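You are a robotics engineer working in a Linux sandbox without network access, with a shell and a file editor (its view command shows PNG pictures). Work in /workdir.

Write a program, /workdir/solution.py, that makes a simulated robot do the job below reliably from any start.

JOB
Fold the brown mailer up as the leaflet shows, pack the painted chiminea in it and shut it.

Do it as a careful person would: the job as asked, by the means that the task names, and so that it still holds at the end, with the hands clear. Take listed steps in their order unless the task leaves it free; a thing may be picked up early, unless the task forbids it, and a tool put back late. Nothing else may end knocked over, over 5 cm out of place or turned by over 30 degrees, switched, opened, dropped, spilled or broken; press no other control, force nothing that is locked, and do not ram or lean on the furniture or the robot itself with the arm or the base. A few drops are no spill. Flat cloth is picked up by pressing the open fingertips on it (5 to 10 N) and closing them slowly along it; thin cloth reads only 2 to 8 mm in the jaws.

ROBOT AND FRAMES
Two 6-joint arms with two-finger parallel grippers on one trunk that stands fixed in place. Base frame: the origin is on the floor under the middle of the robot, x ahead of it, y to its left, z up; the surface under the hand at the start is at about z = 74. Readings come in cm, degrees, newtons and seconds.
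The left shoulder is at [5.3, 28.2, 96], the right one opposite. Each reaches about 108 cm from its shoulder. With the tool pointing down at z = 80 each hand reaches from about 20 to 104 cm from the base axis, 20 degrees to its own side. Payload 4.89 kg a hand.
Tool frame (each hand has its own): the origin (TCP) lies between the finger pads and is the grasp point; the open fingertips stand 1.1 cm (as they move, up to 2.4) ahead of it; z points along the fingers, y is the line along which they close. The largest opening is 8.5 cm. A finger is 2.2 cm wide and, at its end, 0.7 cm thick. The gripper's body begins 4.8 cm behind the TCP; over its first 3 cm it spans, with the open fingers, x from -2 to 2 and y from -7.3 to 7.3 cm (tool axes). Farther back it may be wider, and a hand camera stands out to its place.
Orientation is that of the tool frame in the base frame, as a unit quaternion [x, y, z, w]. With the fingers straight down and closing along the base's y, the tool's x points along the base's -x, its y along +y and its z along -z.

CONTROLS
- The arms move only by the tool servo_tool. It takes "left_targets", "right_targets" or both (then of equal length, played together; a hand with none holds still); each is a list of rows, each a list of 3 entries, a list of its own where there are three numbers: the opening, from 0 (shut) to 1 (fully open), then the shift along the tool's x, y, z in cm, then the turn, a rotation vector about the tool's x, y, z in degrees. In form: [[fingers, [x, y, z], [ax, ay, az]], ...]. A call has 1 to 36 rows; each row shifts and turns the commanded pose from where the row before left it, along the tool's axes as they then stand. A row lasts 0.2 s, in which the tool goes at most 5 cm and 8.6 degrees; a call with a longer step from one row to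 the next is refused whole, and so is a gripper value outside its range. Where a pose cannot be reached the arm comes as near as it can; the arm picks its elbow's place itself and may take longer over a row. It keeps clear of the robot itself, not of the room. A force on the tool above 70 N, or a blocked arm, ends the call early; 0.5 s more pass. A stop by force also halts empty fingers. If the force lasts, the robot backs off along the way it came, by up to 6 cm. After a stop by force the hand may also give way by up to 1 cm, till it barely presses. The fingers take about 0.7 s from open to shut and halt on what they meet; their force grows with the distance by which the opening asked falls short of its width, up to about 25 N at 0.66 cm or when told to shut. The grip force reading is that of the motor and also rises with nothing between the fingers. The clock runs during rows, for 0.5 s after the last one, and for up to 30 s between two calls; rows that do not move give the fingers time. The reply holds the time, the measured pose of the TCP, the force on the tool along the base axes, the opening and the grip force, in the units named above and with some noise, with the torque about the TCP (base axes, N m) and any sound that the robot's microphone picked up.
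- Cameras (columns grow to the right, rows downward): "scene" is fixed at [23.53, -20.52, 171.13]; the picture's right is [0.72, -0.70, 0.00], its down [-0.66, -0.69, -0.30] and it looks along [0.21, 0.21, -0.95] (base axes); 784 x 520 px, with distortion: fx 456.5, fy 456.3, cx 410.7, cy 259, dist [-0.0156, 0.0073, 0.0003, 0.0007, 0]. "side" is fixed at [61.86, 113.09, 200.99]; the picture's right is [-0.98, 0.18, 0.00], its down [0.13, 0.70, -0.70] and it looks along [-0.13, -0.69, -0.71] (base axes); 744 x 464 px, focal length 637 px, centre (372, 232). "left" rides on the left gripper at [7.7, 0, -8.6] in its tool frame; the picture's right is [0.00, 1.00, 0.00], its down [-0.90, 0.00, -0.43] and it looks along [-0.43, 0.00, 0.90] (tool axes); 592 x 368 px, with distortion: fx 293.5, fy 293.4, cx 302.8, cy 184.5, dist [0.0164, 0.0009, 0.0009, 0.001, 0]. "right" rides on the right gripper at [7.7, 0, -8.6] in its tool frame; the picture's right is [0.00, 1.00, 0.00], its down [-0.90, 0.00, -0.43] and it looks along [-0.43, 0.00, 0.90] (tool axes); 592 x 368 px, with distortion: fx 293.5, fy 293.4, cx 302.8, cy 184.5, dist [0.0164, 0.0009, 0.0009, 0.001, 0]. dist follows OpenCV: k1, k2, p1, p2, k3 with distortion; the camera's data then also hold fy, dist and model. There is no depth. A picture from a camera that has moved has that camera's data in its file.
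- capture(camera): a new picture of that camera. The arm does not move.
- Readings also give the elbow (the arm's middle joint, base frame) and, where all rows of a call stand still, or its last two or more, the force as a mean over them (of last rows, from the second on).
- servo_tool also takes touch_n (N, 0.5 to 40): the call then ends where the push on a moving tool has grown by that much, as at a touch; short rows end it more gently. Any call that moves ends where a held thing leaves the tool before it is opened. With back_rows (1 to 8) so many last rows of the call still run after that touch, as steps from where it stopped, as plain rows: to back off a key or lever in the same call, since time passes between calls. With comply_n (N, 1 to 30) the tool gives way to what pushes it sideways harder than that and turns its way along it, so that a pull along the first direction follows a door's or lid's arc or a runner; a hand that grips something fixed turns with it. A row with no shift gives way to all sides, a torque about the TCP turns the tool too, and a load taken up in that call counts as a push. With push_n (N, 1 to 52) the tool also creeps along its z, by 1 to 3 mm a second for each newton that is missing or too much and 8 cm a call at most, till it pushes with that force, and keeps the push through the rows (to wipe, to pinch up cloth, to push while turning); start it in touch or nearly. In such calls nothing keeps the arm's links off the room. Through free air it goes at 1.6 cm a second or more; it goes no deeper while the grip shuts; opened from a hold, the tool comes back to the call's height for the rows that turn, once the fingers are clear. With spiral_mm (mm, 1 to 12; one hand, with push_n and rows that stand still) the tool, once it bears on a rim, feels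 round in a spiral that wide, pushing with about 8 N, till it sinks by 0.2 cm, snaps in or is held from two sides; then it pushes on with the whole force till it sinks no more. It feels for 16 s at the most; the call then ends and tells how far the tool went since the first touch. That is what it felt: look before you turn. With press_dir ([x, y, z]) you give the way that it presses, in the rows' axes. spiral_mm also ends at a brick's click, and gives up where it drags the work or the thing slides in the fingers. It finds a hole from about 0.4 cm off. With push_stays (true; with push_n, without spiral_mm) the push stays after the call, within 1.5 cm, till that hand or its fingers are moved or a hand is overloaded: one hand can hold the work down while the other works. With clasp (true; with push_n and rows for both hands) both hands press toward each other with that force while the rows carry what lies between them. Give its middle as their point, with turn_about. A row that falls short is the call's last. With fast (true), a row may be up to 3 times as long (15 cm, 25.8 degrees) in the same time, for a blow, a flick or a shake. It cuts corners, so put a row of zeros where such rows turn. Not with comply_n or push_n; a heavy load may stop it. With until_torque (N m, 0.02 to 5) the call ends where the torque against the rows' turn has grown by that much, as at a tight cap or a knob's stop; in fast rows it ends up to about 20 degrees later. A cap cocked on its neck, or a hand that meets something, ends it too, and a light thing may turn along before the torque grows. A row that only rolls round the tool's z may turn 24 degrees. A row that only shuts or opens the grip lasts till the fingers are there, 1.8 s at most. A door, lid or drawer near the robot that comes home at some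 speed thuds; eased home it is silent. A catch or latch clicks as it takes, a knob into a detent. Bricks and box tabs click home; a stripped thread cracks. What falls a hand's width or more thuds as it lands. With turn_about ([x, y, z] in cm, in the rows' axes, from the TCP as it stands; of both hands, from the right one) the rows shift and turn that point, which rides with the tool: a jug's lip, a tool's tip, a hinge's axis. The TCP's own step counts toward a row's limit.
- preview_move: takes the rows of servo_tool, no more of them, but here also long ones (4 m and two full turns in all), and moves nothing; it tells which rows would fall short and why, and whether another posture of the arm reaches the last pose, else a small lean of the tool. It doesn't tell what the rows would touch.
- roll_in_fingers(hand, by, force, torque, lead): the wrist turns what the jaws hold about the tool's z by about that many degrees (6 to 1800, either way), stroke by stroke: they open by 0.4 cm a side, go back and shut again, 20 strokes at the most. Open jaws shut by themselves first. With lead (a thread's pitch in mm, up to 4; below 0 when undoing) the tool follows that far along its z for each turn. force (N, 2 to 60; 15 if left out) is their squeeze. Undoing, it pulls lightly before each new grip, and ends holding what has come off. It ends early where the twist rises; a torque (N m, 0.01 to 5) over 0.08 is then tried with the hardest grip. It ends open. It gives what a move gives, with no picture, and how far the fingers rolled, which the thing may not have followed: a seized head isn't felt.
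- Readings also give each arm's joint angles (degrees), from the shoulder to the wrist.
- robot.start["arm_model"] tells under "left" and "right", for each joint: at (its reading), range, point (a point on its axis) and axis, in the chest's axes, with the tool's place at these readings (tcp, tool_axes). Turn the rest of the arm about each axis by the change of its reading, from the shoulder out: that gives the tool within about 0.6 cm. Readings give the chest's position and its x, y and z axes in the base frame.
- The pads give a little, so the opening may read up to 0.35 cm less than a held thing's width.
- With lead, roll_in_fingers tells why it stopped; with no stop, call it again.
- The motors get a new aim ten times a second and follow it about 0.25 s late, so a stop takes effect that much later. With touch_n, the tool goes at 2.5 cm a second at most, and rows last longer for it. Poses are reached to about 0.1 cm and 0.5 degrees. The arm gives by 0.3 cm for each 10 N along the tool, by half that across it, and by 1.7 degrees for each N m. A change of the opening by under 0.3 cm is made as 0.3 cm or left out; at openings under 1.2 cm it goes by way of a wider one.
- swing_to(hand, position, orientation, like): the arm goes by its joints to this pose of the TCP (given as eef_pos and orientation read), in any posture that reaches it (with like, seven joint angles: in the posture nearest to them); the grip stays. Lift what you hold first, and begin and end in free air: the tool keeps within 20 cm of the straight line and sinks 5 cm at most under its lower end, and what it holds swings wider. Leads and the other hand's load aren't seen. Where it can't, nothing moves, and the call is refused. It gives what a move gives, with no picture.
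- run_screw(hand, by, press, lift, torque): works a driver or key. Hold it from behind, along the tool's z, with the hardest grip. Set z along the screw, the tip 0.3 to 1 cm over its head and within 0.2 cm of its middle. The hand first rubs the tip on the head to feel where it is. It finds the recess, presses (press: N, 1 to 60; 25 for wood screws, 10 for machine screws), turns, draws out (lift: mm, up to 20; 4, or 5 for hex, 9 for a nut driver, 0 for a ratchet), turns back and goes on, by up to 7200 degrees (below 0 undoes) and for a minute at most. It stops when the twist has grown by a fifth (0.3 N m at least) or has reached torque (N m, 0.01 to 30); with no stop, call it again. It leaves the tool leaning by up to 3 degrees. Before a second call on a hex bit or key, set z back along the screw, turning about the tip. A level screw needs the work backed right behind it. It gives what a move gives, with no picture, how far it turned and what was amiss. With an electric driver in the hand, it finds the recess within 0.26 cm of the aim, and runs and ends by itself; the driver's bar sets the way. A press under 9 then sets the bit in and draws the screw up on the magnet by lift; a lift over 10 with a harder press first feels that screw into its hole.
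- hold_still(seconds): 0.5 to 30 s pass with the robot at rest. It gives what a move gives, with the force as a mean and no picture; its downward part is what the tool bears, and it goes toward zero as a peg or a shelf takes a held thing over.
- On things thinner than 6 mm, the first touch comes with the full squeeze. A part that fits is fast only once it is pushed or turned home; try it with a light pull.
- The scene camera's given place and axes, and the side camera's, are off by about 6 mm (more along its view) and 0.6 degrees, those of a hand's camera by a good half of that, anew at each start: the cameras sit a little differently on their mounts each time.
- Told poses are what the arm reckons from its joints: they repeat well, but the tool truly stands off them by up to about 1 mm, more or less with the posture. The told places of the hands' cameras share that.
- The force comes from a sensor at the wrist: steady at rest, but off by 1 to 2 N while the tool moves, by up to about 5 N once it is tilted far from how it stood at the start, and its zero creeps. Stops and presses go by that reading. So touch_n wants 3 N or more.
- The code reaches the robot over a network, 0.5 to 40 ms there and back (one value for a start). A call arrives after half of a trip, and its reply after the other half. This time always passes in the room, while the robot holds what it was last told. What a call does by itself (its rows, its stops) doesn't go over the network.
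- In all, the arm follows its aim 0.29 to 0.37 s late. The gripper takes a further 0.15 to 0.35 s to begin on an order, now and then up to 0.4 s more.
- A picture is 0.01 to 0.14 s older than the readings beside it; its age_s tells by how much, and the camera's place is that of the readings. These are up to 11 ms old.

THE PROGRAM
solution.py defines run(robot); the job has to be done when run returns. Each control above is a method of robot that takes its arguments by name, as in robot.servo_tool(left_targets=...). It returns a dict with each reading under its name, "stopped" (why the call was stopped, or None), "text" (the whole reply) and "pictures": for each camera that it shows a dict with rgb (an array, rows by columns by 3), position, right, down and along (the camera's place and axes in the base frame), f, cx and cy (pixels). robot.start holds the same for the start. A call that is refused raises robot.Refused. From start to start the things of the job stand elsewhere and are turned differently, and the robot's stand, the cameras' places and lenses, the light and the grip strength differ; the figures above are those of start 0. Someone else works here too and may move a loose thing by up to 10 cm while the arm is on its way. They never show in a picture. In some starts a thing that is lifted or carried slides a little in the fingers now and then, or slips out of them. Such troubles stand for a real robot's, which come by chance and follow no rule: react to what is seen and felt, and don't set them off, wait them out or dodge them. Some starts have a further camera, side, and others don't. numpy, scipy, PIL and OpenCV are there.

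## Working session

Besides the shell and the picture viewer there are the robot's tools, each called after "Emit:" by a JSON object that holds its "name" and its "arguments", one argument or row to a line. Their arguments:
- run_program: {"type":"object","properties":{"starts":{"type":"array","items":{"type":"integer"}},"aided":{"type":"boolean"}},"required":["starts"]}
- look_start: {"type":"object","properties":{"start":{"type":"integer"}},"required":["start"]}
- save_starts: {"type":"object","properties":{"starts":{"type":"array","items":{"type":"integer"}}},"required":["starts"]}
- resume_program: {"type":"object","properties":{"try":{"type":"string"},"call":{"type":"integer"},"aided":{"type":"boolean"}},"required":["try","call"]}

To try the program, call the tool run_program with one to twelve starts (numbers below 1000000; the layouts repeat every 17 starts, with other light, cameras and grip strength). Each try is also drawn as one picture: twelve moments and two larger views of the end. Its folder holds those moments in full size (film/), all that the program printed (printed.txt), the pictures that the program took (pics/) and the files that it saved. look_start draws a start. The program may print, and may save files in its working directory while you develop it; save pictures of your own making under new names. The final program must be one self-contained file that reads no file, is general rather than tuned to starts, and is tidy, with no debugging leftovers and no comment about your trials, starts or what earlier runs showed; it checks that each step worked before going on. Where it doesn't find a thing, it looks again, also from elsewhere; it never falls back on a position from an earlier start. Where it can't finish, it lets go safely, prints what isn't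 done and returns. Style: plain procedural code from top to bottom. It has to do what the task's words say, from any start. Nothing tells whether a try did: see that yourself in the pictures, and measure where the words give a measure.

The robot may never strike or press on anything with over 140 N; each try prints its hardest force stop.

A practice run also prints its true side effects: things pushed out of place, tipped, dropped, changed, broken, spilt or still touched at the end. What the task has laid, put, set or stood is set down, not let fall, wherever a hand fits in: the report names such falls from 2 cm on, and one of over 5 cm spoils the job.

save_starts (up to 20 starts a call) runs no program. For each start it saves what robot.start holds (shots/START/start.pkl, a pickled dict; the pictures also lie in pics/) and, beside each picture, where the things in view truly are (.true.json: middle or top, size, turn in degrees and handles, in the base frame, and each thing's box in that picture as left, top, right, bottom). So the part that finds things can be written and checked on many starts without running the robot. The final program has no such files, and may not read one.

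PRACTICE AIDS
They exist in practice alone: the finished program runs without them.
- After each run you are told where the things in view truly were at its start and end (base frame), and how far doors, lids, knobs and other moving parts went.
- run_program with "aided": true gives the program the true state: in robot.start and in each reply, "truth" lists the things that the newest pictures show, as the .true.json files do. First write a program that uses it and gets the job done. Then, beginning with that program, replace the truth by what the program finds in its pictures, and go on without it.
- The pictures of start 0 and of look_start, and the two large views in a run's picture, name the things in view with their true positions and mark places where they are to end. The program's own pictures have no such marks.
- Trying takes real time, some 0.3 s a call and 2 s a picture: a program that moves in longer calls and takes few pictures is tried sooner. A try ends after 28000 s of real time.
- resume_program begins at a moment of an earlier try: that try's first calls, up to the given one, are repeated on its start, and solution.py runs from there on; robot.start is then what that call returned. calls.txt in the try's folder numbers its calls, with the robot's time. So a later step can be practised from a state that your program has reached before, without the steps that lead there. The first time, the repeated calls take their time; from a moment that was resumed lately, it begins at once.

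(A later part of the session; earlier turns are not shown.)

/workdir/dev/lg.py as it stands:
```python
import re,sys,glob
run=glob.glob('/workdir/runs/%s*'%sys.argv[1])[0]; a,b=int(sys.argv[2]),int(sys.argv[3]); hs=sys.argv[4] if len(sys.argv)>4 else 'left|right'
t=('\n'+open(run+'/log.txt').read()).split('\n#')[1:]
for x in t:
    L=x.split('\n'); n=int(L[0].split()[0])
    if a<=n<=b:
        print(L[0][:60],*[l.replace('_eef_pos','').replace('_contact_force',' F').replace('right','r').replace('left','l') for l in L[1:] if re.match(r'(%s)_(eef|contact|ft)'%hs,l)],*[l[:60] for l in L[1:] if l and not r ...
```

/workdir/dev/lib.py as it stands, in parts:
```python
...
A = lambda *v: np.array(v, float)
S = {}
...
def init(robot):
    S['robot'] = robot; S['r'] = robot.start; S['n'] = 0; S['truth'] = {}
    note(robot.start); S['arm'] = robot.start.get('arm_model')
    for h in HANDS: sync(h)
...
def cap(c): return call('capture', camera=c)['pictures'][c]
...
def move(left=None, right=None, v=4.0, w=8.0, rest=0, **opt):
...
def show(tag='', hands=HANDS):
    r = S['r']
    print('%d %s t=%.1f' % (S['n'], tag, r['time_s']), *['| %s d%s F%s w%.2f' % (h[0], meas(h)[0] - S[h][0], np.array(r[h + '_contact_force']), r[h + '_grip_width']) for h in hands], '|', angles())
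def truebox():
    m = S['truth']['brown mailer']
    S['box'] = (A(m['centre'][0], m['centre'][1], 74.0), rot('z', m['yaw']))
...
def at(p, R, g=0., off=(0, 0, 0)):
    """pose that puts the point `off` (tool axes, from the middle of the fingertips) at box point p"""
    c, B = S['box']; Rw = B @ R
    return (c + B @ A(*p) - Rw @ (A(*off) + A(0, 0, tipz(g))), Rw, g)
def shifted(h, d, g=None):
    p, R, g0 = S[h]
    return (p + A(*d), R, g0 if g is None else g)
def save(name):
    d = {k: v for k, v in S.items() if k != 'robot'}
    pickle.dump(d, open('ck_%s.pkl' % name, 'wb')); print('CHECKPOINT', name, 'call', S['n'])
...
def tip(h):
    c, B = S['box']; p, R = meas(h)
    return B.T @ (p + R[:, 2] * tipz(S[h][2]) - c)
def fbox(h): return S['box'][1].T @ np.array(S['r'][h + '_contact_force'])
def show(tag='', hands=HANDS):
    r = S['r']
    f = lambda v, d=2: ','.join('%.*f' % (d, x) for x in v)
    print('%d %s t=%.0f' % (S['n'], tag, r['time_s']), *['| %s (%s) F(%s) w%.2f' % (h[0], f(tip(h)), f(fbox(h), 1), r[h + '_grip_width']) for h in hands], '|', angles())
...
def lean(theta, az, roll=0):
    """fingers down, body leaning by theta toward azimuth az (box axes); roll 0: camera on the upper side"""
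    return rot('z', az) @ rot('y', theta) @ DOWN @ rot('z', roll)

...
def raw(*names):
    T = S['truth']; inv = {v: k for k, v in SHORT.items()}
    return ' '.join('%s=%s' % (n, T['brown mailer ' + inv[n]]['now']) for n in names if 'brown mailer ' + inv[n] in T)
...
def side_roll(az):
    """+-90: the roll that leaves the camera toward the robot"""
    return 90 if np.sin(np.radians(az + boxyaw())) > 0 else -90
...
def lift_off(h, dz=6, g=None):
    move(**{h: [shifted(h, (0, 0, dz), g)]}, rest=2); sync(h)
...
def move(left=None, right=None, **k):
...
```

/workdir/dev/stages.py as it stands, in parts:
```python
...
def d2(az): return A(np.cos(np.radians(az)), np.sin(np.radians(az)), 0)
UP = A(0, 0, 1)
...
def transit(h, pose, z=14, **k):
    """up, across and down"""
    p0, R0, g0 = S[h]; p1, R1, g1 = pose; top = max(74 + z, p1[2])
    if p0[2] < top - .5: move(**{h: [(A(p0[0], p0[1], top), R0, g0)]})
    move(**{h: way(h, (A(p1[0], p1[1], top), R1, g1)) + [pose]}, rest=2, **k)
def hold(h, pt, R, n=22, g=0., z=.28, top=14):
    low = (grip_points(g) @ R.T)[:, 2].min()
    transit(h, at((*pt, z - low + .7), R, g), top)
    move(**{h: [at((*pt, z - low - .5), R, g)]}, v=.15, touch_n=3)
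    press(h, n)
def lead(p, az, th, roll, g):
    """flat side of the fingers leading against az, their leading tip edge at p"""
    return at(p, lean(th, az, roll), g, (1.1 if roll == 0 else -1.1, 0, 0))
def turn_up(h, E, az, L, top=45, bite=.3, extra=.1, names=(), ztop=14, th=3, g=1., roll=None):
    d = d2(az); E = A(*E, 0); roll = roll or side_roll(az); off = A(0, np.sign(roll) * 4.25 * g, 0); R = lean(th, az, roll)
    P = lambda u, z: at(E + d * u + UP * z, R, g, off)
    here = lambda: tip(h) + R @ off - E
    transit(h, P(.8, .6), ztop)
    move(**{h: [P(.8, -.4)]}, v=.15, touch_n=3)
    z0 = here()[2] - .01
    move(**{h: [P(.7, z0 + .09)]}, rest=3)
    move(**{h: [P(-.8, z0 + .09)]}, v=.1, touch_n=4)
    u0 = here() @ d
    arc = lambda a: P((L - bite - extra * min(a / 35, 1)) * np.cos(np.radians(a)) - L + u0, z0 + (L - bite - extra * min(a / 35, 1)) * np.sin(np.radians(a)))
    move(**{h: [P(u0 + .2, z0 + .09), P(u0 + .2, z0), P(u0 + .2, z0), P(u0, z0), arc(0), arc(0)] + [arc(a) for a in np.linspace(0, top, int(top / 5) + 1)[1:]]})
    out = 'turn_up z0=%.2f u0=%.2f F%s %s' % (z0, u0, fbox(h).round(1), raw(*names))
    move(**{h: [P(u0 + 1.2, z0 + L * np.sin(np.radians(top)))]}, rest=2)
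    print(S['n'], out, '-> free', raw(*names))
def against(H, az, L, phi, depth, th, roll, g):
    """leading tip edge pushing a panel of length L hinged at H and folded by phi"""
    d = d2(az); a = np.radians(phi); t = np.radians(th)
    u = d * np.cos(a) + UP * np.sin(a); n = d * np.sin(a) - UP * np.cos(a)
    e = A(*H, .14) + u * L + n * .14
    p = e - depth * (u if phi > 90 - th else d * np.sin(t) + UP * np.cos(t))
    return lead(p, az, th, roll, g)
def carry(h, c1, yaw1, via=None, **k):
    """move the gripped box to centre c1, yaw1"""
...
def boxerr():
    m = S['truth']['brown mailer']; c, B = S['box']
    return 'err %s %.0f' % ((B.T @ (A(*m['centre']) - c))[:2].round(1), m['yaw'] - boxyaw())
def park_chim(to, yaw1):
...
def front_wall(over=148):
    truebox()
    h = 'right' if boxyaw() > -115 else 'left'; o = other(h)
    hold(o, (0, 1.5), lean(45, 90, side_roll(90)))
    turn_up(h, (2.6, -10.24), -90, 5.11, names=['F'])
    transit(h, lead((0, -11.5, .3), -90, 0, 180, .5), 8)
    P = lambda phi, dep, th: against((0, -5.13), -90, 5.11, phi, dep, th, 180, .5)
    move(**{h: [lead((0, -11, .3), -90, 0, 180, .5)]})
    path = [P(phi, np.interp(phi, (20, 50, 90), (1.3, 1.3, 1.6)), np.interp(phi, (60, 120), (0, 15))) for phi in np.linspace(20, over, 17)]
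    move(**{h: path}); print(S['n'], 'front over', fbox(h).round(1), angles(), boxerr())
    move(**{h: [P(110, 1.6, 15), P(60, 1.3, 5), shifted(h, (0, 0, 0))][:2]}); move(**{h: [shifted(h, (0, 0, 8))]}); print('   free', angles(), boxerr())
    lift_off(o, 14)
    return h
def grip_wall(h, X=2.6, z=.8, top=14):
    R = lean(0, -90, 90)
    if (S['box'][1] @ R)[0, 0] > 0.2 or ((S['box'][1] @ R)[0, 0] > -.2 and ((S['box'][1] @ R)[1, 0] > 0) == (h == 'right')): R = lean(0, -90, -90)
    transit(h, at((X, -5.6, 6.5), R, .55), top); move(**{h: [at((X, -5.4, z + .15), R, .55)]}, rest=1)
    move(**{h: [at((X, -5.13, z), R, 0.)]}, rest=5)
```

Emit:
{"name": "run_program", "arguments": {
  "starts": [16],
  "aided": true
}}

```text
start 16: the program ran to its end; ended at 64 s after 39 calls; force stops 0; side effects: none; picture: runs/029_start16/film.png
truly, at the start (base frame, cm): brown mailer middle [30.9, 16.0, 74.1], turned -79.0 degrees; painted chiminea middle [38.6, -10.2, 75.3], turned -70.0 degrees; brown mailer inside top [31.3, 16.1, 74.3], turned -79.0 degrees; mailer leaflet middle [70.3, 26.6, 87.3], turned -94.0 degrees; brown mailer right lid wing middle [47.6, 10.0, 74.1], turned to 0.0 degrees (shut 90.0, open 0.0); brown mailer right back ear middle [40.2, 7.4, 74.1], turned to 0.0 degrees (shut 90.0, open 0.0); brown mailer right inner wall middle [33.9, -0.3, 74.1], turned to 0.0 degrees (shut 90.0, open 0.0); brown mailer right wall top middle [33.4, 2.5, 74.1], turned to -0.0 degrees (shut 90.0, open 0.0); brown mailer left lid wing middle [44.3, 27.7, 74.1], turned to 0.0 degrees (shut 90.0, open 0.0); brown mailer right outer wall middle [32.9, 5.3, 74.1], turned to -0.0 degrees (shut 90.0, open 0.0); brown mailer tuck flap middle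 [52.9, 20.2, 74.1], turned to -0.0 degrees (shut 90.0, open 0.0); brown mailer lid middle [45.9, 18.8, 74.1], turned to -0.0 degrees (shut 90.0, open 0.0); brown mailer left back ear middle [36.4, 27.5, 74.1], turned to 0.0 degrees (shut 90.0, open 0.0); brown mailer back wall middle [38.5, 17.5, 74.1], turned to -0.0 degrees (shut 90.0, open 0.0); brown mailer right front ear middle [25.3, 4.6, 74.1], turned to -0.0 degrees (shut 90.0, open 0.0); brown mailer left inner wall middle [27.8, 32.3, 74.1], turned to -0.0 degrees (shut 90.0, open 0.0)
truly, at the end (base frame, cm): brown mailer middle [31.0, 16.0, 74.2], turned -79.0 degrees; painted chiminea middle [38.6, -10.2, 75.3], turned -70.0 degrees; brown mailer inside top [31.4, 16.1, 74.3], turned -79.0 degrees; brown mailer front wall middle [23.4, 14.6, 74.2], turned to -0.0 degrees (shut 90.0, open 0.0); brown mailer right front ear middle [25.5, 4.6, 74.2], turned to 0.0 degrees (shut 90.0, open 0.0); brown mailer right outer wall middle [33.0, 5.3, 74.2], turned to 0.0 degrees (shut 90.0, open 0.0); brown mailer back wall middle [38.6, 17.5, 74.2], turned to 0.0 degrees (shut 90.0, open 0.0); brown mailer right wall top middle [33.6, 2.5, 74.2], turned to -0.0 degrees (shut 90.0, open 0.0); brown mailer left front ear middle [21.6, 24.6, 74.2], turned to 0.0 degrees (shut 90.0, open 0.0); brown mailer right inner wall middle [34.1, -0.3, 74.2], turned to -0.0 degrees (shut 90.0, open 0.0); brown mailer left back ear middle [36.5, 27.5, 74.2], turned to 0.0 degrees (shut 90.0, open 0.0); brown mailer right back ear middle [40.3, 7.4, 74.2], turned to 0.0 degrees (shut 90.0, open 0.0); brown mailer left outer wall middle [28.9, 26.7, 74.2], turned to 0.0 degrees (shut 90.0, open 0.0); brown mailer lid middle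 [45.9, 18.9, 74.2], turned to -0.0 degrees (shut 90.0, open 0.0); brown mailer left wall top middle [28.4, 29.6, 74.2], turned to -0.0 degrees (shut 90.0, open 0.0); brown mailer left lid wing middle [44.3, 27.8, 74.2], turned to -0.0 degrees (shut 90.0, open 0.0)
truly, parts that move: brown mailer right lid wing turns from 90 (shut) to 0 (open) degrees: 0 at the start, 0 to 0 on the way, 0 at the end; brown mailer right back ear turns from 90 (shut) to 0 (open) degrees: 0 at the start, 0 to 0 on the way, 0 at the end; brown mailer right inner wall turns from 90 (shut) to 0 (open) degrees: 0 at the start, 0 to 0 on the way, -0 at the end; brown mailer right wall top turns from 90 (shut) to 0 (open) degrees: -0 at the start, -0 to -0 on the way, -0 at the end; brown mailer left lid wing turns from 90 (shut) to 0 (open) degrees: 0 at the start, 0 to 0 on the way, -0 at the end; brown mailer right outer wall turns from 90 (shut) to 0 (open) degrees: -0 at the start, -0 to -0 on the way, 0 at the end; brown mailer tuck flap turns from 90 (shut) to 0 (open) degrees: -0 at the start, -0 to -0 on the way, -0 at the end; brown mailer lid turns from 90 (shut) to 0 (open) degrees: -0 at the start, -0 to -0 on the way, -0 at the end
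z0 -0.011230704331956795
   0 0 [ 0.   -0.05  0.04] [-0.8 -1.1  2. ] [ 0.5 -4.1 21.5] F=0.0 [30.9, 16.0, 74.1]
   -0.1 0 [0.02 0.04 0.04] [-0.7 -2.4  2.4] [ 0.1 -4.  23.7] F=-0.0 [30.9, 16.0, 74.1]
   -0.3 0 [0.03 0.09 0.02] [ 0.  -7.2  0.5] [ 0.7 -3.4 23.4] F=0.0 [30.9, 16.0, 74.1]
   -0.3 0.15 [0.05 0.1  0.07] [-1.  -5.3 -0.8] [ 0.7 -2.9 22.9] F=0.4 [30.9, 16.0, 74.1]
   -0.3 0.3 [0.07 0.11 0.21] [-1.2 -5.2 -1. ] [ 0.8 -3.1 23.3] F=1.9 [30.9, 16.0, 74.1]
   -0.32999999999999996 0.6 [0.08 0.17 0.49] [ 1.4 -4.8 -1.9] [ 0.5 -3.  22.7] F=5.1 [30.9, 16.0, 74.1]
   -0.4 1.0 [0.09 0.23 0.84] [-0.2 -5.5 -2.6] [ 0.7 -2.5 22.8] F=9.1 [31.0, 16.0, 74.1]
   #16 right hand out of reach, approached as far as the arm can: row 8 (row 8: the arm would meet the robot's body; short by 1.0 cm and 0.0 degrees)
z0 1.6293335960235218
   0 0 [ 0.01 -0.04  3.68] [-0.4 -0.2 -1. ] [ 0.4 -2.  23.2] F=-0.0 [31.0, 16.0, 74.1]
   -0.1 0 [0.02 0.05 3.69] [-0.2 -0.1 -0.9] [ 0.5 -2.2 22.9] F=-0.0 [31.0, 16.0, 74.1]
   -0.45 0 [0.   0.46 3.71] [-0.4 -0.2 -0.3] [ 0.4 -2.2 23.4] F=-0.0 [31.0, 16.0, 74.1]
   -0.45 0.15 [0.   0.44 3.83] [-0.3  0.1 -0.6] [ 0.8 -1.9 23.2] F=-0.0 [31.0, 16.0, 74.1]
   -0.45 0.3 [0.02 0.42 3.94] [-0.5  0.1 -0.8] [ 0.3 -1.9 23.1] F=-0.0 [31.0, 16.0, 74.1]
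   -0.48 0.6 [0.04 0.53 4.25] [-0.7  0.2 -0.6] [ 0.4 -2.3 23.1] F=-0.0 [31.0, 16.0, 74.1]
   -0.55 1.0 [0.01 0.48 4.68] [-0.6  0.4 -1. ] [ 0.7 -2.2 23. ] F=-0.0 [31.0, 16.0, 74.1]
z0 1.689333596023524
   0 0 [ 0.03 -0.09  3.76] [-0.5  0.3 -0.4] [ 0.5 -1.9 23.4] F=-0.0 [31.0, 16.0, 74.1]
   -0.1 0 [ 0.04 -0.01  3.75] [-0.6  0.3 -0.2] [ 0.4 -2.1 23. ] F=-0.0 [31.0, 16.0, 74.1]
   -0.2 0 [0.06 0.11 3.7 ] [-0.3 -0.  -0.1] [ 0.8 -2.  23.2] F=-0.0 [31.0, 16.0, 74.1]
   -0.2 0.15 [0.05 0.12 3.91] [-0.  -0.1 -0.4] [ 0.5 -1.9 23. ] F=-0.0 [31.0, 16.0, 74.1]
   -0.2 0.3 [0.04 0.11 4.02] [ 0.1  0.1 -0.6] [ 0.5 -1.9 23.4] F=-0.0 [31.0, 16.0, 74.1]
   -0.23 0.6 [-0.05  0.19  4.33] [-0.1  0.1 -0.4] [ 0.7 -1.9 23. ] F=-0.0 [31.0, 16.0, 74.1]
   -0.30000000000000004 1.0 [-0.01  0.23  4.76] [ 0.4  0.3 -0.9] [ 0.9 -1.8 23.3] F=-0.0 [31.0, 16.0, 74.1]
```

```bash
cd /workdir; python3 - <<'E'
s=open('dev/stages.py').read()
i=s.index('def turn_up'); j=s.index('def against')
s=s[:i]+'''def turn_up(h, E, az, L, top=45, mid=25, n=9, names=(), ztop=14, th=3, g=1., roll=None):
    d = d2(az); E = A(*E, 0); roll = roll or side_roll(az); off = A(0, np.sign(roll) * 4.25 * g, 0); R = lean(th, az, roll)
    P = lambda u, z: at(E + d * u + UP * z, R, g, off)
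    here = lambda: tip(h) + R @ off - E
    say = lambda t: print('  ', S['n'], t, here().round(2), fbox(h).round(1), raw(*names))
    transit(h, P(.8, .6), ztop)
    move(**{h: [P(.8, -.4)]}, v=.15, touch_n=3)
    z0 = here()[2] + .02
    move(**{h: [P(.7, z0 + .07)]}, rest=3)
    move(**{h: [P(-.8, z0 + .07)]}, v=.1, touch_n=4)
    u0 = here() @ d
    arc = lambda a, b=0: P((L - b) * np.cos(np.radians(a)) - L + u0, z0 + (L - b) * np.sin(np.radians(a)))
    move(**{h: [P(u0 + .2, z0 + .07), P(u0 + .2, z0), P(u0 + .2, z0), P(u0, z0)]})
    move(**{h: [arc(0)] * 5 + [arc(a) for a in np.linspace(0, mid, int(mid / 2) + 1)[1:]]}, push_n=n, press_dir=list(R.T @ -d)); say('mid')
    q = here(); r = np.hypot(q @ d - u0 + L, q[2] - z0); a0 = np.degrees(np.arctan2(q[2] - z0, q @ d - u0 + L))
    move(**{h: [arc(a, L - r + .15) for a in np.linspace(a0, top, int((top - a0) / 3) + 2)]}); say('top')
    move(**{h: [P(u0 + 1.2, z0 + L * np.sin(np.radians(top)))]}, rest=2); say('free')
'''+s[j:]
s=s.replace("turn_up(h, (2.6, -10.24)","turn_up(h, (3 if h == 'right' else -3, -10.24)")
s=s.replace("lead((0, -11.5, .3), -90, 0, 180, .5), 8)","lead((0, -11, .3), -90, 0, 180, .5), 8)")
open('dev/stages.py','w').write(s)
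E
cat > solution.py <<'E'
import sys; sys.path.insert(0,'/workdir/dev')
from stages import *
def run(robot):
    init(robot)
    park_chim((50,-20),0)
    h=front_wall()
    save('a')
    move(left=[shifted('left',(0,12,3))])
    cap('side'); truebox()
    grip_wall(h); show('gripped',[h])
    carry(h,(30.5,15),-90); show('carried',[h]); print(boxerr())
    cap('side')
    turn_up('left',(2.6,24.6),90,4.41,names=['B','lid','tuck'],top=50,n=5); print(boxerr())
    save('b'); cap('side')
E
```

```text
(no output)
```

Emit:
{"name": "run_program", "arguments": {
  "starts": [16],
  "aided": true
}}

```text
start 16: the program ran to its end; ended at 89 s after 42 calls; force stops 0; side effects: none; picture: runs/030_start16/film.png
truly, at the start (base frame, cm): brown mailer middle [30.9, 16.0, 74.1], turned -79.0 degrees; painted chiminea middle [38.6, -10.2, 75.3], turned -70.0 degrees; brown mailer inside top [31.3, 16.1, 74.3], turned -79.0 degrees; mailer leaflet middle [70.3, 26.6, 87.3], turned -94.0 degrees; brown mailer right lid wing middle [47.6, 10.0, 74.1], turned to 0.0 degrees (shut 90.0, open 0.0); brown mailer right back ear middle [40.2, 7.4, 74.1], turned to 0.0 degrees (shut 90.0, open 0.0); brown mailer right inner wall middle [33.9, -0.3, 74.1], turned to 0.0 degrees (shut 90.0, open 0.0); brown mailer right wall top middle [33.4, 2.5, 74.1], turned to -0.0 degrees (shut 90.0, open 0.0); brown mailer left lid wing middle [44.3, 27.7, 74.1], turned to 0.0 degrees (shut 90.0, open 0.0); brown mailer right outer wall middle [32.9, 5.3, 74.1], turned to -0.0 degrees (shut 90.0, open 0.0); brown mailer tuck flap middle [52.9, 20.2, 74.1], turned to -0.0 degrees (shut 90.0, open 0.0); brown mailer lid middle [45.9, 18.8, 74.1], turned to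 -0.0 degrees (shut 90.0, open 0.0); brown mailer left back ear middle [36.4, 27.5, 74.1], turned to 0.0 degrees (shut 90.0, open 0.0); brown mailer back wall middle [38.5, 17.5, 74.1], turned to -0.0 degrees (shut 90.0, open 0.0); brown mailer right front ear middle [25.3, 4.6, 74.1], turned to -0.0 degrees (shut 90.0, open 0.0); brown mailer left inner wall middle [27.8, 32.3, 74.1], turned to -0.0 degrees (shut 90.0, open 0.0)
truly, at the end (base frame, cm): brown mailer middle [31.1, 16.0, 74.2], turned -79.0 degrees; painted chiminea middle [50.0, -21.2, 75.3], turned 0.0 degrees; brown mailer inside top [31.5, 16.1, 74.3], turned -79.0 degrees; brown mailer front wall middle [23.5, 14.6, 74.2], turned to -0.0 degrees (shut 90.0, open 0.0); brown mailer right lid wing middle [47.8, 10.1, 74.2], turned to -0.0 degrees (shut 90.0, open 0.0); brown mailer right front ear middle [25.6, 4.6, 74.2], turned to 0.0 degrees (shut 90.0, open 0.0); brown mailer tuck flap middle [53.1, 20.3, 74.2], turned to -0.0 degrees (shut 90.0, open 0.0); brown mailer lid middle [46.0, 18.9, 74.2], turned to -0.0 degrees (shut 90.0, open 0.0); brown mailer right outer wall middle [33.1, 5.3, 74.2], turned to 0.0 degrees (shut 90.0, open 0.0); brown mailer right back ear middle [40.4, 7.5, 74.2], turned to 0.0 degrees (shut 90.0, open 0.0); brown mailer left front ear middle [21.7, 24.6, 74.2], turned to 0.0 degrees (shut 90.0, open 0.0); brown mailer right wall top middle [33.7, 2.5, 74.2], turned to -0.0 degrees (shut 90.0, open 0.0); brown mailer back wall middle [38.6, 17.5, 74.2], turned to 0.1 degrees (shut 90.0, open 0.0); brown mailer left outer wall middle [29.0, 26.7, 74.2], turned to 0.1 degrees (shut 90.0, open 0.0); brown mailer right inner wall middle [34.2, -0.2, 74.2], turned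 to -0.0 degrees (shut 90.0, open 0.0); brown mailer left lid wing middle [44.4, 27.8, 74.2], turned to -0.0 degrees (shut 90.0, open 0.0)
truly, parts that move: brown mailer right lid wing turns from 90 (shut) to 0 (open) degrees: 0 at the start, 0 to 0 on the way, -0 at the end; brown mailer right back ear turns from 90 (shut) to 0 (open) degrees: 0 at the start, 0 to 0 on the way, 0 at the end; brown mailer right inner wall turns from 90 (shut) to 0 (open) degrees: 0 at the start, 0 to 0 on the way, -0 at the end; brown mailer right wall top turns from 90 (shut) to 0 (open) degrees: -0 at the start, -0 to -0 on the way, -0 at the end; brown mailer left lid wing turns from 90 (shut) to 0 (open) degrees: 0 at the start, 0 to 0 on the way, -0 at the end; brown mailer right outer wall turns from 90 (shut) to 0 (open) degrees: -0 at the start, -0 to -0 on the way, 0 at the end; brown mailer tuck flap turns from 90 (shut) to 0 (open) degrees: -0 at the start, -0 to -0 on the way, -0 at the end; brown mailer lid turns from 90 (shut) to 0 (open) degrees: -0 at the start, -0 to -0 on the way, -0 at the end
chim grip 3.4
   16 mid [-0.03  1.62  2.14] [ 0.1 -0.1 -0.3] F=-0.0
   17 top [-0.02  2.36  2.86] [-0.4  0.1 -0.3] F=-0.0
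   18 free [-0.02 -1.09  3.76] [-0.4  1.  -0.5] F=-0.0
22 front over [-0.4  0.5  0.1] box [31.1, 16.0, 74.1] -79.0 t0 err [0.  0.2] 0
   free box [31.1, 16.0, 74.1] -79.0 t0 err [0.  0.2] 0
CHECKPOINT a call 25
31 gripped t=67 | r (2.61,-5.08,0.83) F(-0.0,-0.1,-0.4) w0.00 | box [31.1, 16.0, 74.2] -79.0 t0
32 carried t=69 | r (2.59,-5.12,0.83) F(-0.1,0.3,-0.4) w0.00 | box [31.1, 16.0, 74.2] -79.0 t0
err [-1.   0.6] 11
   39 mid [-0.01 -2.94  1.8 ] [-0.1  0.6 -0.4] B=0.1 lid=-0.0 tuck=-0.0
   40 top [-0.01 -3.42  2.11] [ 0.4  0.6 -0.3] B=0.1 lid=-0.0 tuck=-0.0
   41 free [-0.01  0.34  3.41] [ 0.2 -0.7 -0.5] B=0.1 lid=-0.0 tuck=-0.0
err [-1.   0.6] 11
CHECKPOINT b call 41
```

```bash
cd /workdir; cat > solution.py <<'E'
import sys; sys.path.insert(0,'/workdir/dev')
from stages import *
def run(robot):
    init(robot); truebox()
    hold('left', (0, 1.5), lean(45, 90, side_roll(90)),28)
    h='right'; az=-90; d=d2(az); g=1.; roll=side_roll(az); off = A(0, np.sign(roll) * 4.25 * g, 0); L=5.11
    th0=None
    for th,dz,bite,n,step in ((3,0,.3,0,5),(3,0,.3,0,1),(3,0,.5,0,5),(3,0,.5,0,1),(3,.1,.4,0,1),(3,0,0,5,2),(3,0,0,9,2),(3,0,0,9,.7),(3,.1,0,9,.7),
          (8,0,.3,0,5),(8,0,.5,0,2),(8,0,0,9,2),(14,0,.3,0,5),(14,0,.5,0,2),(14,0,0,9,2)):
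        R = lean(th, az, roll); E=A(5,-10.24,0)
        P = lambda u, z: at(E + d * u + UP * z, R, g, off)
        here = lambda: tip(h) + R @ off - E
        if th!=th0:
            transit(h, P(.8, .6), 8)
            move(**{h: [P(.8, -.4)]}, v=.15, touch_n=3)
            z0 = here()[2] - .01; th0=th
            move(**{h: [P(.7, z0+.08)]}, rest=3); move(**{h: [P(-.8, z0 + .08)]}, v=.1, touch_n=4); u0=here()@d
            print('th',th,'z0 %.2f u0 %.2f'%(z0,u0))
        arc = lambda a, b=0: P((L - b) * np.cos(np.radians(a)) - L + u0, z0 + dz+ (L - b) * np.sin(np.radians(a)))
        move(**{h: [P(.5, z0+dz),P(.5, z0+dz),P(.3, z0+dz)]})
        k=dict(push_n=n, press_dir=list(R.T @ -d)) if n else {}
        move(**{h:[arc(0,bite)]},rest=5,**k); out='%s %s'%(here().round(2),fbox(h).round(1))
        if n: u1=here()@d; path=[(S[h][0]+arc(a)[0]-arc(0)[0],R0,g) for R0 in [arc(0)[1]] for a in np.arange(step,12.1,step)]
        else: path=[arc(a,bite) for a in np.arange(step,12.1,step)]
        move(**{h:path},**k)
        print((th,dz,bite,n,step),out,'->',here().round(2),fbox(h).round(1),raw('F'),S['truth']['brown mailer']['centre'][:2])
        move(**{h:[P(1,z0+1.1),P(1,z0+1.1),P(1,z0+.3)]})
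    lift_off('left',10)
E
```

```text
(no output)
```

Emit:
{"name": "run_program", "arguments": {
  "starts": [16],
  "aided": true
}}

```text
start 16: the program ran to its end; ended at 142 s after 78 calls; force stops 0; side effects: none; picture: runs/031_start16/film.png
truly, at the start (base frame, cm): brown mailer middle [30.9, 16.0, 74.1], turned -79.0 degrees; painted chiminea middle [38.6, -10.2, 75.3], turned -70.0 degrees; brown mailer inside top [31.3, 16.1, 74.3], turned -79.0 degrees; mailer leaflet middle [70.3, 26.6, 87.3], turned -94.0 degrees; brown mailer right lid wing middle [47.6, 10.0, 74.1], turned to 0.0 degrees (shut 90.0, open 0.0); brown mailer right back ear middle [40.2, 7.4, 74.1], turned to 0.0 degrees (shut 90.0, open 0.0); brown mailer right inner wall middle [33.9, -0.3, 74.1], turned to 0.0 degrees (shut 90.0, open 0.0); brown mailer right wall top middle [33.4, 2.5, 74.1], turned to -0.0 degrees (shut 90.0, open 0.0); brown mailer left lid wing middle [44.3, 27.7, 74.1], turned to 0.0 degrees (shut 90.0, open 0.0); brown mailer right outer wall middle [32.9, 5.3, 74.1], turned to -0.0 degrees (shut 90.0, open 0.0); brown mailer tuck flap middle [52.9, 20.2, 74.1], turned to -0.0 degrees (shut 90.0, open 0.0); brown mailer lid middle [45.9, 18.8, 74.1], turned to -0.0 degrees (shut 90.0, open 0.0); brown mailer left back ear middle [36.4, 27.5, 74.1], turned to 0.0 degrees (shut 90.0, open 0.0); brown mailer back wall middle [38.5, 17.5, 74.1], turned to -0.0 degrees (shut 90.0, open 0.0); brown mailer right front ear middle [25.3, 4.6, 74.1], turned to -0.0 degrees (shut 90.0, open 0.0); brown mailer left inner wall middle [27.8, 32.3, 74.1], turned to -0.0 degrees (shut 90.0, open 0.0)
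truly, at the end (base frame, cm): brown mailer middle [31.3, 16.0, 74.2], turned -77.0 degrees; painted chiminea middle [38.6, -10.2, 75.3], turned -70.0 degrees; brown mailer inside top [31.7, 16.1, 74.3], turned -77.0 degrees; brown mailer front wall middle [23.9, 14.3, 74.2], turned to -0.0 degrees (shut 90.0, open 0.0); brown mailer right front ear middle [26.2, 4.4, 74.2], turned to 0.0 degrees (shut 90.0, open 0.0); brown mailer right outer wall middle [33.8, 5.4, 74.2], turned to 0.1 degrees (shut 90.0, open 0.0); brown mailer right wall top middle [34.4, 2.6, 74.2], turned to -0.0 degrees (shut 90.0, open 0.0); brown mailer back wall middle [38.9, 17.7, 74.2], turned to 0.0 degrees (shut 90.0, open 0.0); brown mailer right inner wall middle [35.0, -0.2, 74.2], turned to -0.0 degrees (shut 90.0, open 0.0); brown mailer left front ear middle [21.7, 24.3, 74.2], turned to 0.0 degrees (shut 90.0, open 0.0); brown mailer left outer wall middle [28.9, 26.6, 74.2], turned to 0.1 degrees (shut 90.0, open 0.0); brown mailer right back ear middle [41.0, 7.7, 74.2], turned to 0.1 degrees (shut 90.0, open 0.0); brown mailer left back ear middle [36.4, 27.6, 74.2], turned to 0.1 degrees (shut 90.0, open 0.0); brown mailer lid middle [46.2, 19.4, 74.2], turned to -0.0 degrees (shut 90.0, open 0.0); brown mailer left wall top middle [28.3, 29.4, 74.2], turned to -0.0 degrees (shut 90.0, open 0.0); brown mailer right lid wing middle [48.3, 10.6, 74.2], turned to -0.0 degrees (shut 90.0, open 0.0)
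truly, parts that move: brown mailer right lid wing turns from 90 (shut) to 0 (open) degrees: 0 at the start, 0 to 0 on the way, -0 at the end; brown mailer right back ear turns from 90 (shut) to 0 (open) degrees: 0 at the start, 0 to 0.1 on the way, 0.1 at the end; brown mailer right inner wall turns from 90 (shut) to 0 (open) degrees: 0 at the start, 0 to 0 on the way, -0 at the end; brown mailer right wall top turns from 90 (shut) to 0 (open) degrees: -0 at the start, -0 to -0 on the way, -0 at the end; brown mailer left lid wing turns from 90 (shut) to 0 (open) degrees: 0 at the start, 0 to 0 on the way, -0 at the end; brown mailer right outer wall turns from 90 (shut) to 0 (open) degrees: -0 at the start, -0 to 0.1 on the way, 0.1 at the end; brown mailer tuck flap turns from 90 (shut) to 0 (open) degrees: -0 at the start, -0 to -0 on the way, -0 at the end; brown mailer lid turns from 90 (shut) to 0 (open) degrees: -0 at the start, -0 to -0 on the way, -0 at the end
th 3 z0 0.01 u0 -0.04
(3, 0, 0.3, 0, 5) [0.04 0.08 0.04] [ 0.8 -7.   0.9] -> [0.03 0.18 0.74] [ 0.  -5.7 -2.1] F=7.7 [30.9, 16.0]
(3, 0, 0.3, 0, 1) [0.04 0.13 0.03] [ 0.4 -6.  -0.2] -> [0.05 0.26 0.88] [ 0.9 -6.4 -2.4] F=9.0 [31.0, 16.0]
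(3, 0, 0.5, 0, 5) [0.08 0.24 0.02] [ 1.1 -9.3  0.9] -> [0.08 0.32 0.65] [ 2.1 -9.4 -1.6] F=7.1 [31.0, 16.0]
(3, 0, 0.5, 0, 1) [0.05 0.26 0.03] [ 0.4 -8.2  0.1] -> [0.08 0.37 0.82] [-0.  -7.4 -2.1] F=9.1 [31.1, 16.0]
(3, 0.1, 0.4, 0, 1) [0.03 0.45 0.26] [ 0.2 -1.5  3.4] -> [0.07 0.52 1.11] [-0.4  0.6 -0.6] F=-0.0 [31.1, 16.0]
(3, 0, 0, 5, 2) [ 0.01  0.28 -0.  ] [-0.5 -4.9  0.3] -> [0.01 0.55 1.  ] [-0.1 -0.2 -0.8] F=0.0 [31.1, 16.0]
(3, 0, 0, 9, 2) [0.04 0.36 0.06] [ 0.3 -8.5  1.3] -> [0.06 0.51 0.95] [-0.8 -8.2 -2. ] F=9.6 [31.1, 16.0]
(3, 0, 0, 9, 0.7) [-0.1   1.1   0.31] [-0.3 -1.9  3. ] -> [-0.02  4.87  1.19] [ 0.3  0.  -0.7] F=-0.0 [31.1, 16.0]
(3, 0.1, 0, 9, 0.7) [0.03 0.96 0.27] [-0.4 -1.9  2.2] -> [0.04 4.89 1.16] [-0.4 -0.  -0.3] F=-0.0 [31.1, 16.0]
th 8 z0 0.04 u0 -0.65
(8, 0, 0.3, 0, 5) [0.06 0.48 0.03] [  1.  -12.3   3.9] -> [0.1  0.55 0.6 ] [  2.  -12.3  -0.5] F=6.1 [31.2, 16.0]
(8, 0, 0.5, 0, 2) [-0.01  0.52  0.01] [  1.  -17.    5.7] -> [0.09 0.74 0.71] [  2.6 -14.2  -0.6] F=7.8 [31.3, 16.0]
(8, 0, 0, 9, 2) [0.   0.56 0.07] [ 0.4 -3.3  4.7] -> [0.01 0.74 0.85] [-1.1 -7.8 -1.4] F=8.6 [31.3, 16.0]
th 14 z0 0.11 u0 -0.80
(14, 0, 0.3, 0, 5) [-0.06  1.06  0.38] [-0.4 -2.9  4.4] -> [-0.06  1.15  0.98] [-0.1  0.2 -0.4] F=-0.0 [31.3, 16.0]
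   #69 right hand out of reach, approached as far as the arm can: row 3 (row 3: the arm would meet the robot's body; short by 0.5 cm and 0.0 degrees)
(14, 0, 0.5, 0, 2) [-0.    1.25  0.33] [-0.2 -2.3  4.3] -> [0.02 1.36 1.06] [-0.   0.8 -0.2] F=-0.0 [31.3, 16.0]
   #73 right hand out of reach, approached as far as the arm can: row 3 (row 3: the arm would meet the robot's body; short by 0.6 cm and 0.0 degrees)
(14, 0, 0, 9, 2) [0.04 0.73 0.08] [ 0.6 -6.9  1. ] -> [0.02 0.81 1.04] [-0.1 -7.9 -2.2] F=10.0 [31.3, 16.0]
```

```bash
cd /workdir; python3 - <<'E'
s=open('dev/stages.py').read()
i=s.index('def turn_up'); j=s.index('def against')
s=s[:i]+'''def turn_up(h, E, az, L, top=45, n=7, step=5, down=.08, extra=.15, names=(), ztop=14, th=3, g=1., roll=None, tries=4):
    d = d2(az); E = A(*E, 0); roll = roll or side_roll(az); off = A(0, np.sign(roll) * 4.25 * g, 0); R = lean(th, az, roll)
    P = lambda u, z: at(E + d * u + UP * z, R, g, off)
    here = lambda: tip(h) + R @ off - E
    mean = lambda: S['box'][1].T @ np.array(S['r'][h + '_mean force'])
    transit(h, P(.9, .6), ztop); f0 = mean()
    move(**{h: [P(.9, -.4)]}, v=.15, touch_n=3)
    z0 = here()[2]
    for k in range(tries):
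        move(**{h: [P(.9, z0), P(.6, z0)]}, v=.3)
        move(**{h: [P(-.8, z0)]}, v=.1, touch_n=4)
        u = u0 = here() @ d; out = 'z0 %.2f u0 %.2f' % (z0, u0); f = 0
        for i in range(4):
            u -= np.clip((n - f) / 28, .08, .25)
            move(**{h: [S[h], P((u + (here() @ d)) / 2, z0 - down), P(u, z0 - down)][1:]}, rest=3); f = (mean() - f0) @ d
            out += ' | %.2f z%.2f N%.1f Z%.1f' % (u, here()[2], f, (mean() - f0)[2])
            if f > n - 1.2: break
        arc = lambda a: P((L - extra * min(a / 30, 1)) * np.cos(np.radians(a)) - L + u, z0 + (L - extra * min(a / 30, 1)) * np.sin(np.radians(a)))
        move(**{h: [arc(a) for a in np.linspace(0, top, int(top / step) + 1)[1:]]})
        f = fbox(h) - f0; out += ' -> z%.2f N%.1f Z%.1f %s' % (here()[2], f @ d, f[2], raw(*names))
        move(**{h: [P(u0 + 1.2, z0 + L * np.sin(np.radians(top)))]}, rest=2); print('  ', S['n'], out, 'free', raw(*names))
        if np.linalg.norm(f) > 3: return True
        move(**{h: [P(.9, z0 + .3)]})
'''+s[j:]
open('dev/stages.py','w').write(s)
E
cat > solution.py <<'E'
import sys; sys.path.insert(0,'/workdir/dev')
from stages import *
def run(robot):
    init(robot); truebox()
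    hold('left', (0, 1.5), lean(45, 90, side_roll(90)),26)
    for n,step,down in ((7,5,.08),(5,5,.08),(9,5,.08),(7,3,.08),(7,7,.08),(7,5,.15),(7,5,.03),(11,5,.15)):
        truebox(); print(n,step,down); turn_up('right',(3,-10.24),-90,5.11,top=15,n=n,step=step,down=down,names=['F'],ztop=3,tries=1)
    truebox(); turn_up('right',(3,-10.24),-90,5.11,names=['F'],ztop=3)
    lift_off('right',15);  lift_off('left',15)
    hold('left', (2, 0), lean(35, 180, 0),26)
    for n in (4,5,7):
        truebox(); turn_up('right',(19.1,-2.6),0,5.3,top=15,n=n,names=['Ro','Rt','Ri'],ztop=14 if n==4 else 3,tries=1,roll=90)
    truebox(); turn_up('right',(19.1,-2.6),0,5.3,top=60,n=6,names=['Ro','Rt','Ri'],ztop=3,roll=90)
    lift_off('right',15);  lift_off('left',15)
E
```

```text
(no output)
```

Emit:
{"name": "run_program", "arguments": {
  "starts": [16],
  "aided": true
}}

```text
start 16: the program crashed; ended at 184 s after 99 calls; force stops 0; side effects: none; picture: runs/032_start16/film.png
truly, at the start (base frame, cm): brown mailer middle [30.9, 16.0, 74.1], turned -79.0 degrees; painted chiminea middle [38.6, -10.2, 75.3], turned -70.0 degrees; brown mailer inside top [31.3, 16.1, 74.3], turned -79.0 degrees; mailer leaflet middle [70.3, 26.6, 87.3], turned -94.0 degrees; brown mailer right lid wing middle [47.6, 10.0, 74.1], turned to 0.0 degrees (shut 90.0, open 0.0); brown mailer right back ear middle [40.2, 7.4, 74.1], turned to 0.0 degrees (shut 90.0, open 0.0); brown mailer right inner wall middle [33.9, -0.3, 74.1], turned to 0.0 degrees (shut 90.0, open 0.0); brown mailer right wall top middle [33.4, 2.5, 74.1], turned to -0.0 degrees (shut 90.0, open 0.0); brown mailer left lid wing middle [44.3, 27.7, 74.1], turned to 0.0 degrees (shut 90.0, open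 0.0); brown mailer right outer wall middle [32.9, 5.3, 74.1], turned to -0.0 degrees (shut 90.0, open 0.0); brown mailer tuck flap middle [52.9, 20.2, 74.1], turned to -0.0 degrees (shut 90.0, open 0.0); brown mailer lid middle [45.9, 18.8, 74.1], turned to -0.0 degrees (shut 90.0, open 0.0); brown mailer left back ear middle [36.4, 27.5, 74.1], turned to 0.0 degrees (shut 90.0, open 0.0); brown mailer back wall middle [38.5, 17.5, 74.1], turned to -0.0 degrees (shut 90.0, open 0.0); brown mailer right front ear middle [25.3, 4.6, 74.1], turned to -0.0 degrees (shut 90.0, open 0.0); brown mailer left inner wall middle [27.8, 32.3, 74.1], turned to -0.0 degrees (shut 90.0, open 0.0)
truly, at the end (base frame, cm): brown mailer middle [31.2, 16.0, 74.1], turned -78.0 degrees; painted chiminea middle [38.6, -10.2, 75.3], turned -70.0 degrees; brown mailer inside top [31.6, 16.1, 74.3], turned -78.0 degrees; brown mailer back wall middle [38.7, 17.6, 74.2], turned to 0.0 degrees (shut 90.0, open 0.0); brown mailer front wall middle [23.9, 14.4, 75.1], turned to 21.6 degrees (shut 90.0, open 0.0); brown mailer right outer wall middle [33.5, 5.3, 74.2], turned to 0.1 degrees (shut 90.0, open 0.0); brown mailer right back ear middle [40.7, 7.6, 74.2], turned to 0.1 degrees (shut 90.0, open 0.0); brown mailer left outer wall middle [28.9, 26.6, 74.2], turned to 0.1 degrees (shut 90.0, open 0.0); brown mailer right front ear middle [26.1, 4.5, 75.0], turned to 0.0 degrees (shut 90.0, open 0.0); brown mailer left back ear middle [36.5, 27.5, 74.2], turned to 0.1 degrees (shut 90.0, open 0.0); brown mailer left front ear middle [21.8, 24.4, 75.0], turned to 0.0 degrees (shut 90.0, open 0.0); brown mailer right wall top middle [34.1, 2.5, 74.2], turned to -0.0 degrees (shut 90.0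, open 0.0); brown mailer lid middle [46.1, 19.1, 74.2], turned to -0.0 degrees (shut 90.0, open 0.0); brown mailer left wall top middle [28.3, 29.5, 74.2], turned to -0.0 degrees (shut 90.0, open 0.0); brown mailer right inner wall middle [34.6, -0.2, 74.2], turned to -0.0 degrees (shut 90.0, open 0.0); brown mailer right lid wing middle [48.1, 10.3, 74.2], turned to -0.0 degrees (shut 90.0, open 0.0)
truly, parts that move: brown mailer right lid wing turns from 90 (shut) to 0 (open) degrees: 0 at the start, 0 to 0 on the way, -0 at the end; brown mailer right back ear turns from 90 (shut) to 0 (open) degrees: 0 at the start, 0 to 0.1 on the way, 0.1 at the end; brown mailer right inner wall turns from 90 (shut) to 0 (open) degrees: 0 at the start, 0 to 0 on the way, -0 at the end; brown mailer right wall top turns from 90 (shut) to 0 (open) degrees: -0 at the start, -0 to -0 on the way, -0 at the end; brown mailer left lid wing turns from 90 (shut) to 0 (open) degrees: 0 at the start, 0 to 0 on the way, -0 at the end; brown mailer right outer wall turns from 90 (shut) to 0 (open) degrees: -0 at the start, -0 to 0.1 on the way, 0.1 at the end; brown mailer tuck flap turns from 90 (shut) to 0 (open) degrees: -0 at the start, -0 to -0 on the way, -0 at the end; brown mailer lid turns from 90 (shut) to 0 (open) degrees: -0 at the start, -0 to -0 on the way, -0 at the end
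.15 z-0.01 N2.1 Z3.3 | -0.10 z-0.02 N2.0 Z2.9 | -0.35 z-0.01 N7.7 Z3.5 | -0.43 z-0.04 N10.7 Z4.0 -> z1.04 N10.3 Z-1.6 F=11.9 free F=-0.0
7 3 0.08
   42 z0 -0.00 u0 0.39 | 0.14 z0.04 N2.5 Z3.2 | -0.02 z0.03 N2.5 Z2.7 | -0.18 z0.03 N4.5 Z3.0 | -0.27 z0.02 N6.4 Z3.4 -> z1.08 N8.6 Z-2.4 F=12.2 free F=-0.0
7 7 0.08
   49 z0 0.04 u0 -0.08 | -0.33 z0.01 N7.9 Z1.8 -> z1.19 N7.9 Z-2.3 F=13.0 free F=-0.0
7 5 0.15
   59 z0 0.04 u0 0.37 | 0.12 z-0.00 N2.6 Z4.1 | -0.04 z0.01 N2.4 Z3.2 | -0.20 z-0.02 N3.6 Z5.2 | -0.32 z-0.04 N6.6 Z3.7 -> z1.11 N7.4 Z-2.5 F=12.2 free F=-0.0
7 5 0.03
   66 z0 0.04 u0 -0.07 | -0.32 z-0.02 N6.8 Z0.9 -> z1.10 N8.4 Z-2.8 F=12.3 free F=-0.0
11 5 0.15
   76 z0 0.03 u0 0.35 | 0.10 z-0.00 N3.2 Z4.5 | -0.15 z-0.01 N2.3 Z3.1 | -0.40 z-0.04 N7.7 Z3.5 | -0.52 z-0.04 N10.5 Z3.9 -> z1.12 N12.4 Z-2.0 F=12.9 free F=-0.0
   86 z0 0.03 u0 0.59 | 0.34 z-0.02 N1.9 Z2.1 | 0.16 z0.01 N0.8 Z0.3 | -0.06 z-0.02 N1.8 Z2.3 | -0.25 z-0.04 N5.2 Z3.0 -> z3.47 N0.6 Z-0.0 F=12.5 free F=12.5
   92 z0 0.03 u0 -0.20 | -0.45 z0.02 N5.9 Z3.3 -> z3.34 N4.2 Z-2.0 F=51.3 free F=21.6
   !! hands 0.6 apart at waypoint 3 of call 95
   #95 left hand out of reach, approached as far as the arm can: row 25 (row 25: the arm would meet the robot's body; short by 1.5 cm and 0.0 degrees)
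   #98 left hand out of reach, approached as far as the arm can: row 1 (row 1: the arm would meet the robot's body; short by 0.0 cm and 0.0 degrees)
   !! hands 0.3 apart at waypoint 0 of call 99
   #99 stopped in row 3 (left hand): the arm was blocked (hand on the other arm); the commanded pose is now the measured one
Traceback (most recent call last):
  File "solution.py", line 12, in run
    truebox(); turn_up('right',(19.1,-2.6),0,5.3,top=15,n=n,names=['Ro','Rt','Ri'],ztop=14 if n==4 else 3,tries=1,roll=90)
               ~~~~~~~^^^^^^^^^^^^^^^^^^^^^^^^^^^^^^^^^^^^^^^^^^^^^^^^^^^^^^^^^^^^^^^^^^^^^^^^^^^^^^^^^^^^^^^^^^^^^^^^^^^^
  File "/workdir/dev/stages.py", line 23, in turn_up
    transit(h, P(.9, .6), ztop); f0 = mean()
                                      ~~~~^^
  File "/workdir/dev/stages.py", line 22, in <lambda>
    mean = lambda: S['box'][1].T @ np.array(S['r'][h + '_mean force'])
                                            ~~~~~~^^^^^^^^^^^^^^^^^^^
KeyError: 'right_mean force'
```

```bash
cd /workdir; head -8 runs/032_start16/printed.txt; python3 dev/lg.py 032 84 95 right | cut -c1-150
```

```text
7 5 0.08
   13 z0 0.02 u0 0.47 | 0.22 z0.01 N1.5 Z2.0 | 0.03 z-0.00 N1.7 Z2.2 | -0.16 z-0.00 N3.0 Z2.4 | -0.30 z-0.02 N7.4 Z3.0 -> z1.11 N8.1 Z-2.8 F=12.7 free F=-0.0
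5 5 0.08
   22 z0 0.04 u0 0.10 | -0.08 z0.01 N1.4 Z2.6 | -0.21 z0.01 N1.9 Z3.1 | -0.32 z0.02 N4.9 Z3.5 -> z1.11 N7.8 Z-2.5 F=12.2 free F=-0.0
9 5 0.08
   32 z0 0.01 u0 0.40 | 0.15 z-0.01 N2.1 Z3.3 | -0.10 z-0.02 N2.0 Z2.9 | -0.35 z-0.01 N7.7 Z3.5 | -0.43 z-0.04 N10.7 Z4.0 -> z1.04 N10.3 Z-1.6 F=11.9 free F=-0.0
7 3 0.08
   42 z0 -0.00 u0 0.39 | 0.14 z0.04 N2.5 Z3.2 | -0.02 z0.03 N2.5 Z2.7 | -0.18 z0.03 N4.5 Z3.0 | -0.27 z0.02 N6.4 Z3.4 -> z1.08 N8.6 Z-2.4 F=12.2 free F=-0.0
84 servo_tool {} r: [26.0, 11.77, 75.27] r F: [-4.8, -0.5, 2.9] r_ft_torque: [-0.15, 0.24, -0.03]
85 servo_tool {} r: [27.74, 12.23, 78.78] r F: [0.0, 0.0, -0.2] r_ft_torque: [-0.04, 0.0, -0.01]
86 servo_tool {} r: [24.19, 11.44, 78.95] r F: [0.7, 0.8, -0.5] r_ft_torque: [-0.12, 0.11, -0.01]
87 servo_tool {} r: [25.05, 11.61, 75.65] r F: [0.2, 0.2, 0.0] r_ft_torque: [-0.05, 0.03, 0.0]
88 servo_tool {} r: [25.31, 11.67, 75.32] r F: [0.0, 0.1, -0.3] r_ft_torque: [-0.03, 0.01, 0.0]
89 servo_tool {'touch_n': 4} r: [26.11, 11.81, 75.32] r F: [-0.3, 0.4, -0.3] r_ft_torque: [-0.05, 0.05, -0.01] stopped in row 11 (right hand): the for
90 servo_tool {} r: [26.13, 11.86, 75.33] r F: [-4.5, -2.8, 3.2] r_ft_torque: [-0.2, 0.26, 0.11]
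91 servo_tool {} r: [27.76, 12.24, 78.65] r F: [-3.8, 0.5, -2.2] r_ft_torque: [-0.03, -0.06, -0.05]
92 servo_tool {} r: [24.94, 11.68, 78.88] r F: [0.5, 0.4, -0.4] r_ft_torque: [-0.06, 0.1, -0.01]
93 servo_tool {} r: [24.88, 11.66, 93.85] r F: [0.3, 0.0, -0.8] r_ft_torque: [-0.03, 0.06, -0.01]
94 servo_tool {} r: [24.89, 11.67, 93.83] r F: [0.5, 0.2, -0.8] r_ft_torque: [-0.04, 0.07, 0.0]
95 servo_tool {} r: [25.15, 11.33, 93.53] r F: [8.2, -10.3, -6.4] r_ft_torque: [0.32, 0.84, -0.85]
```

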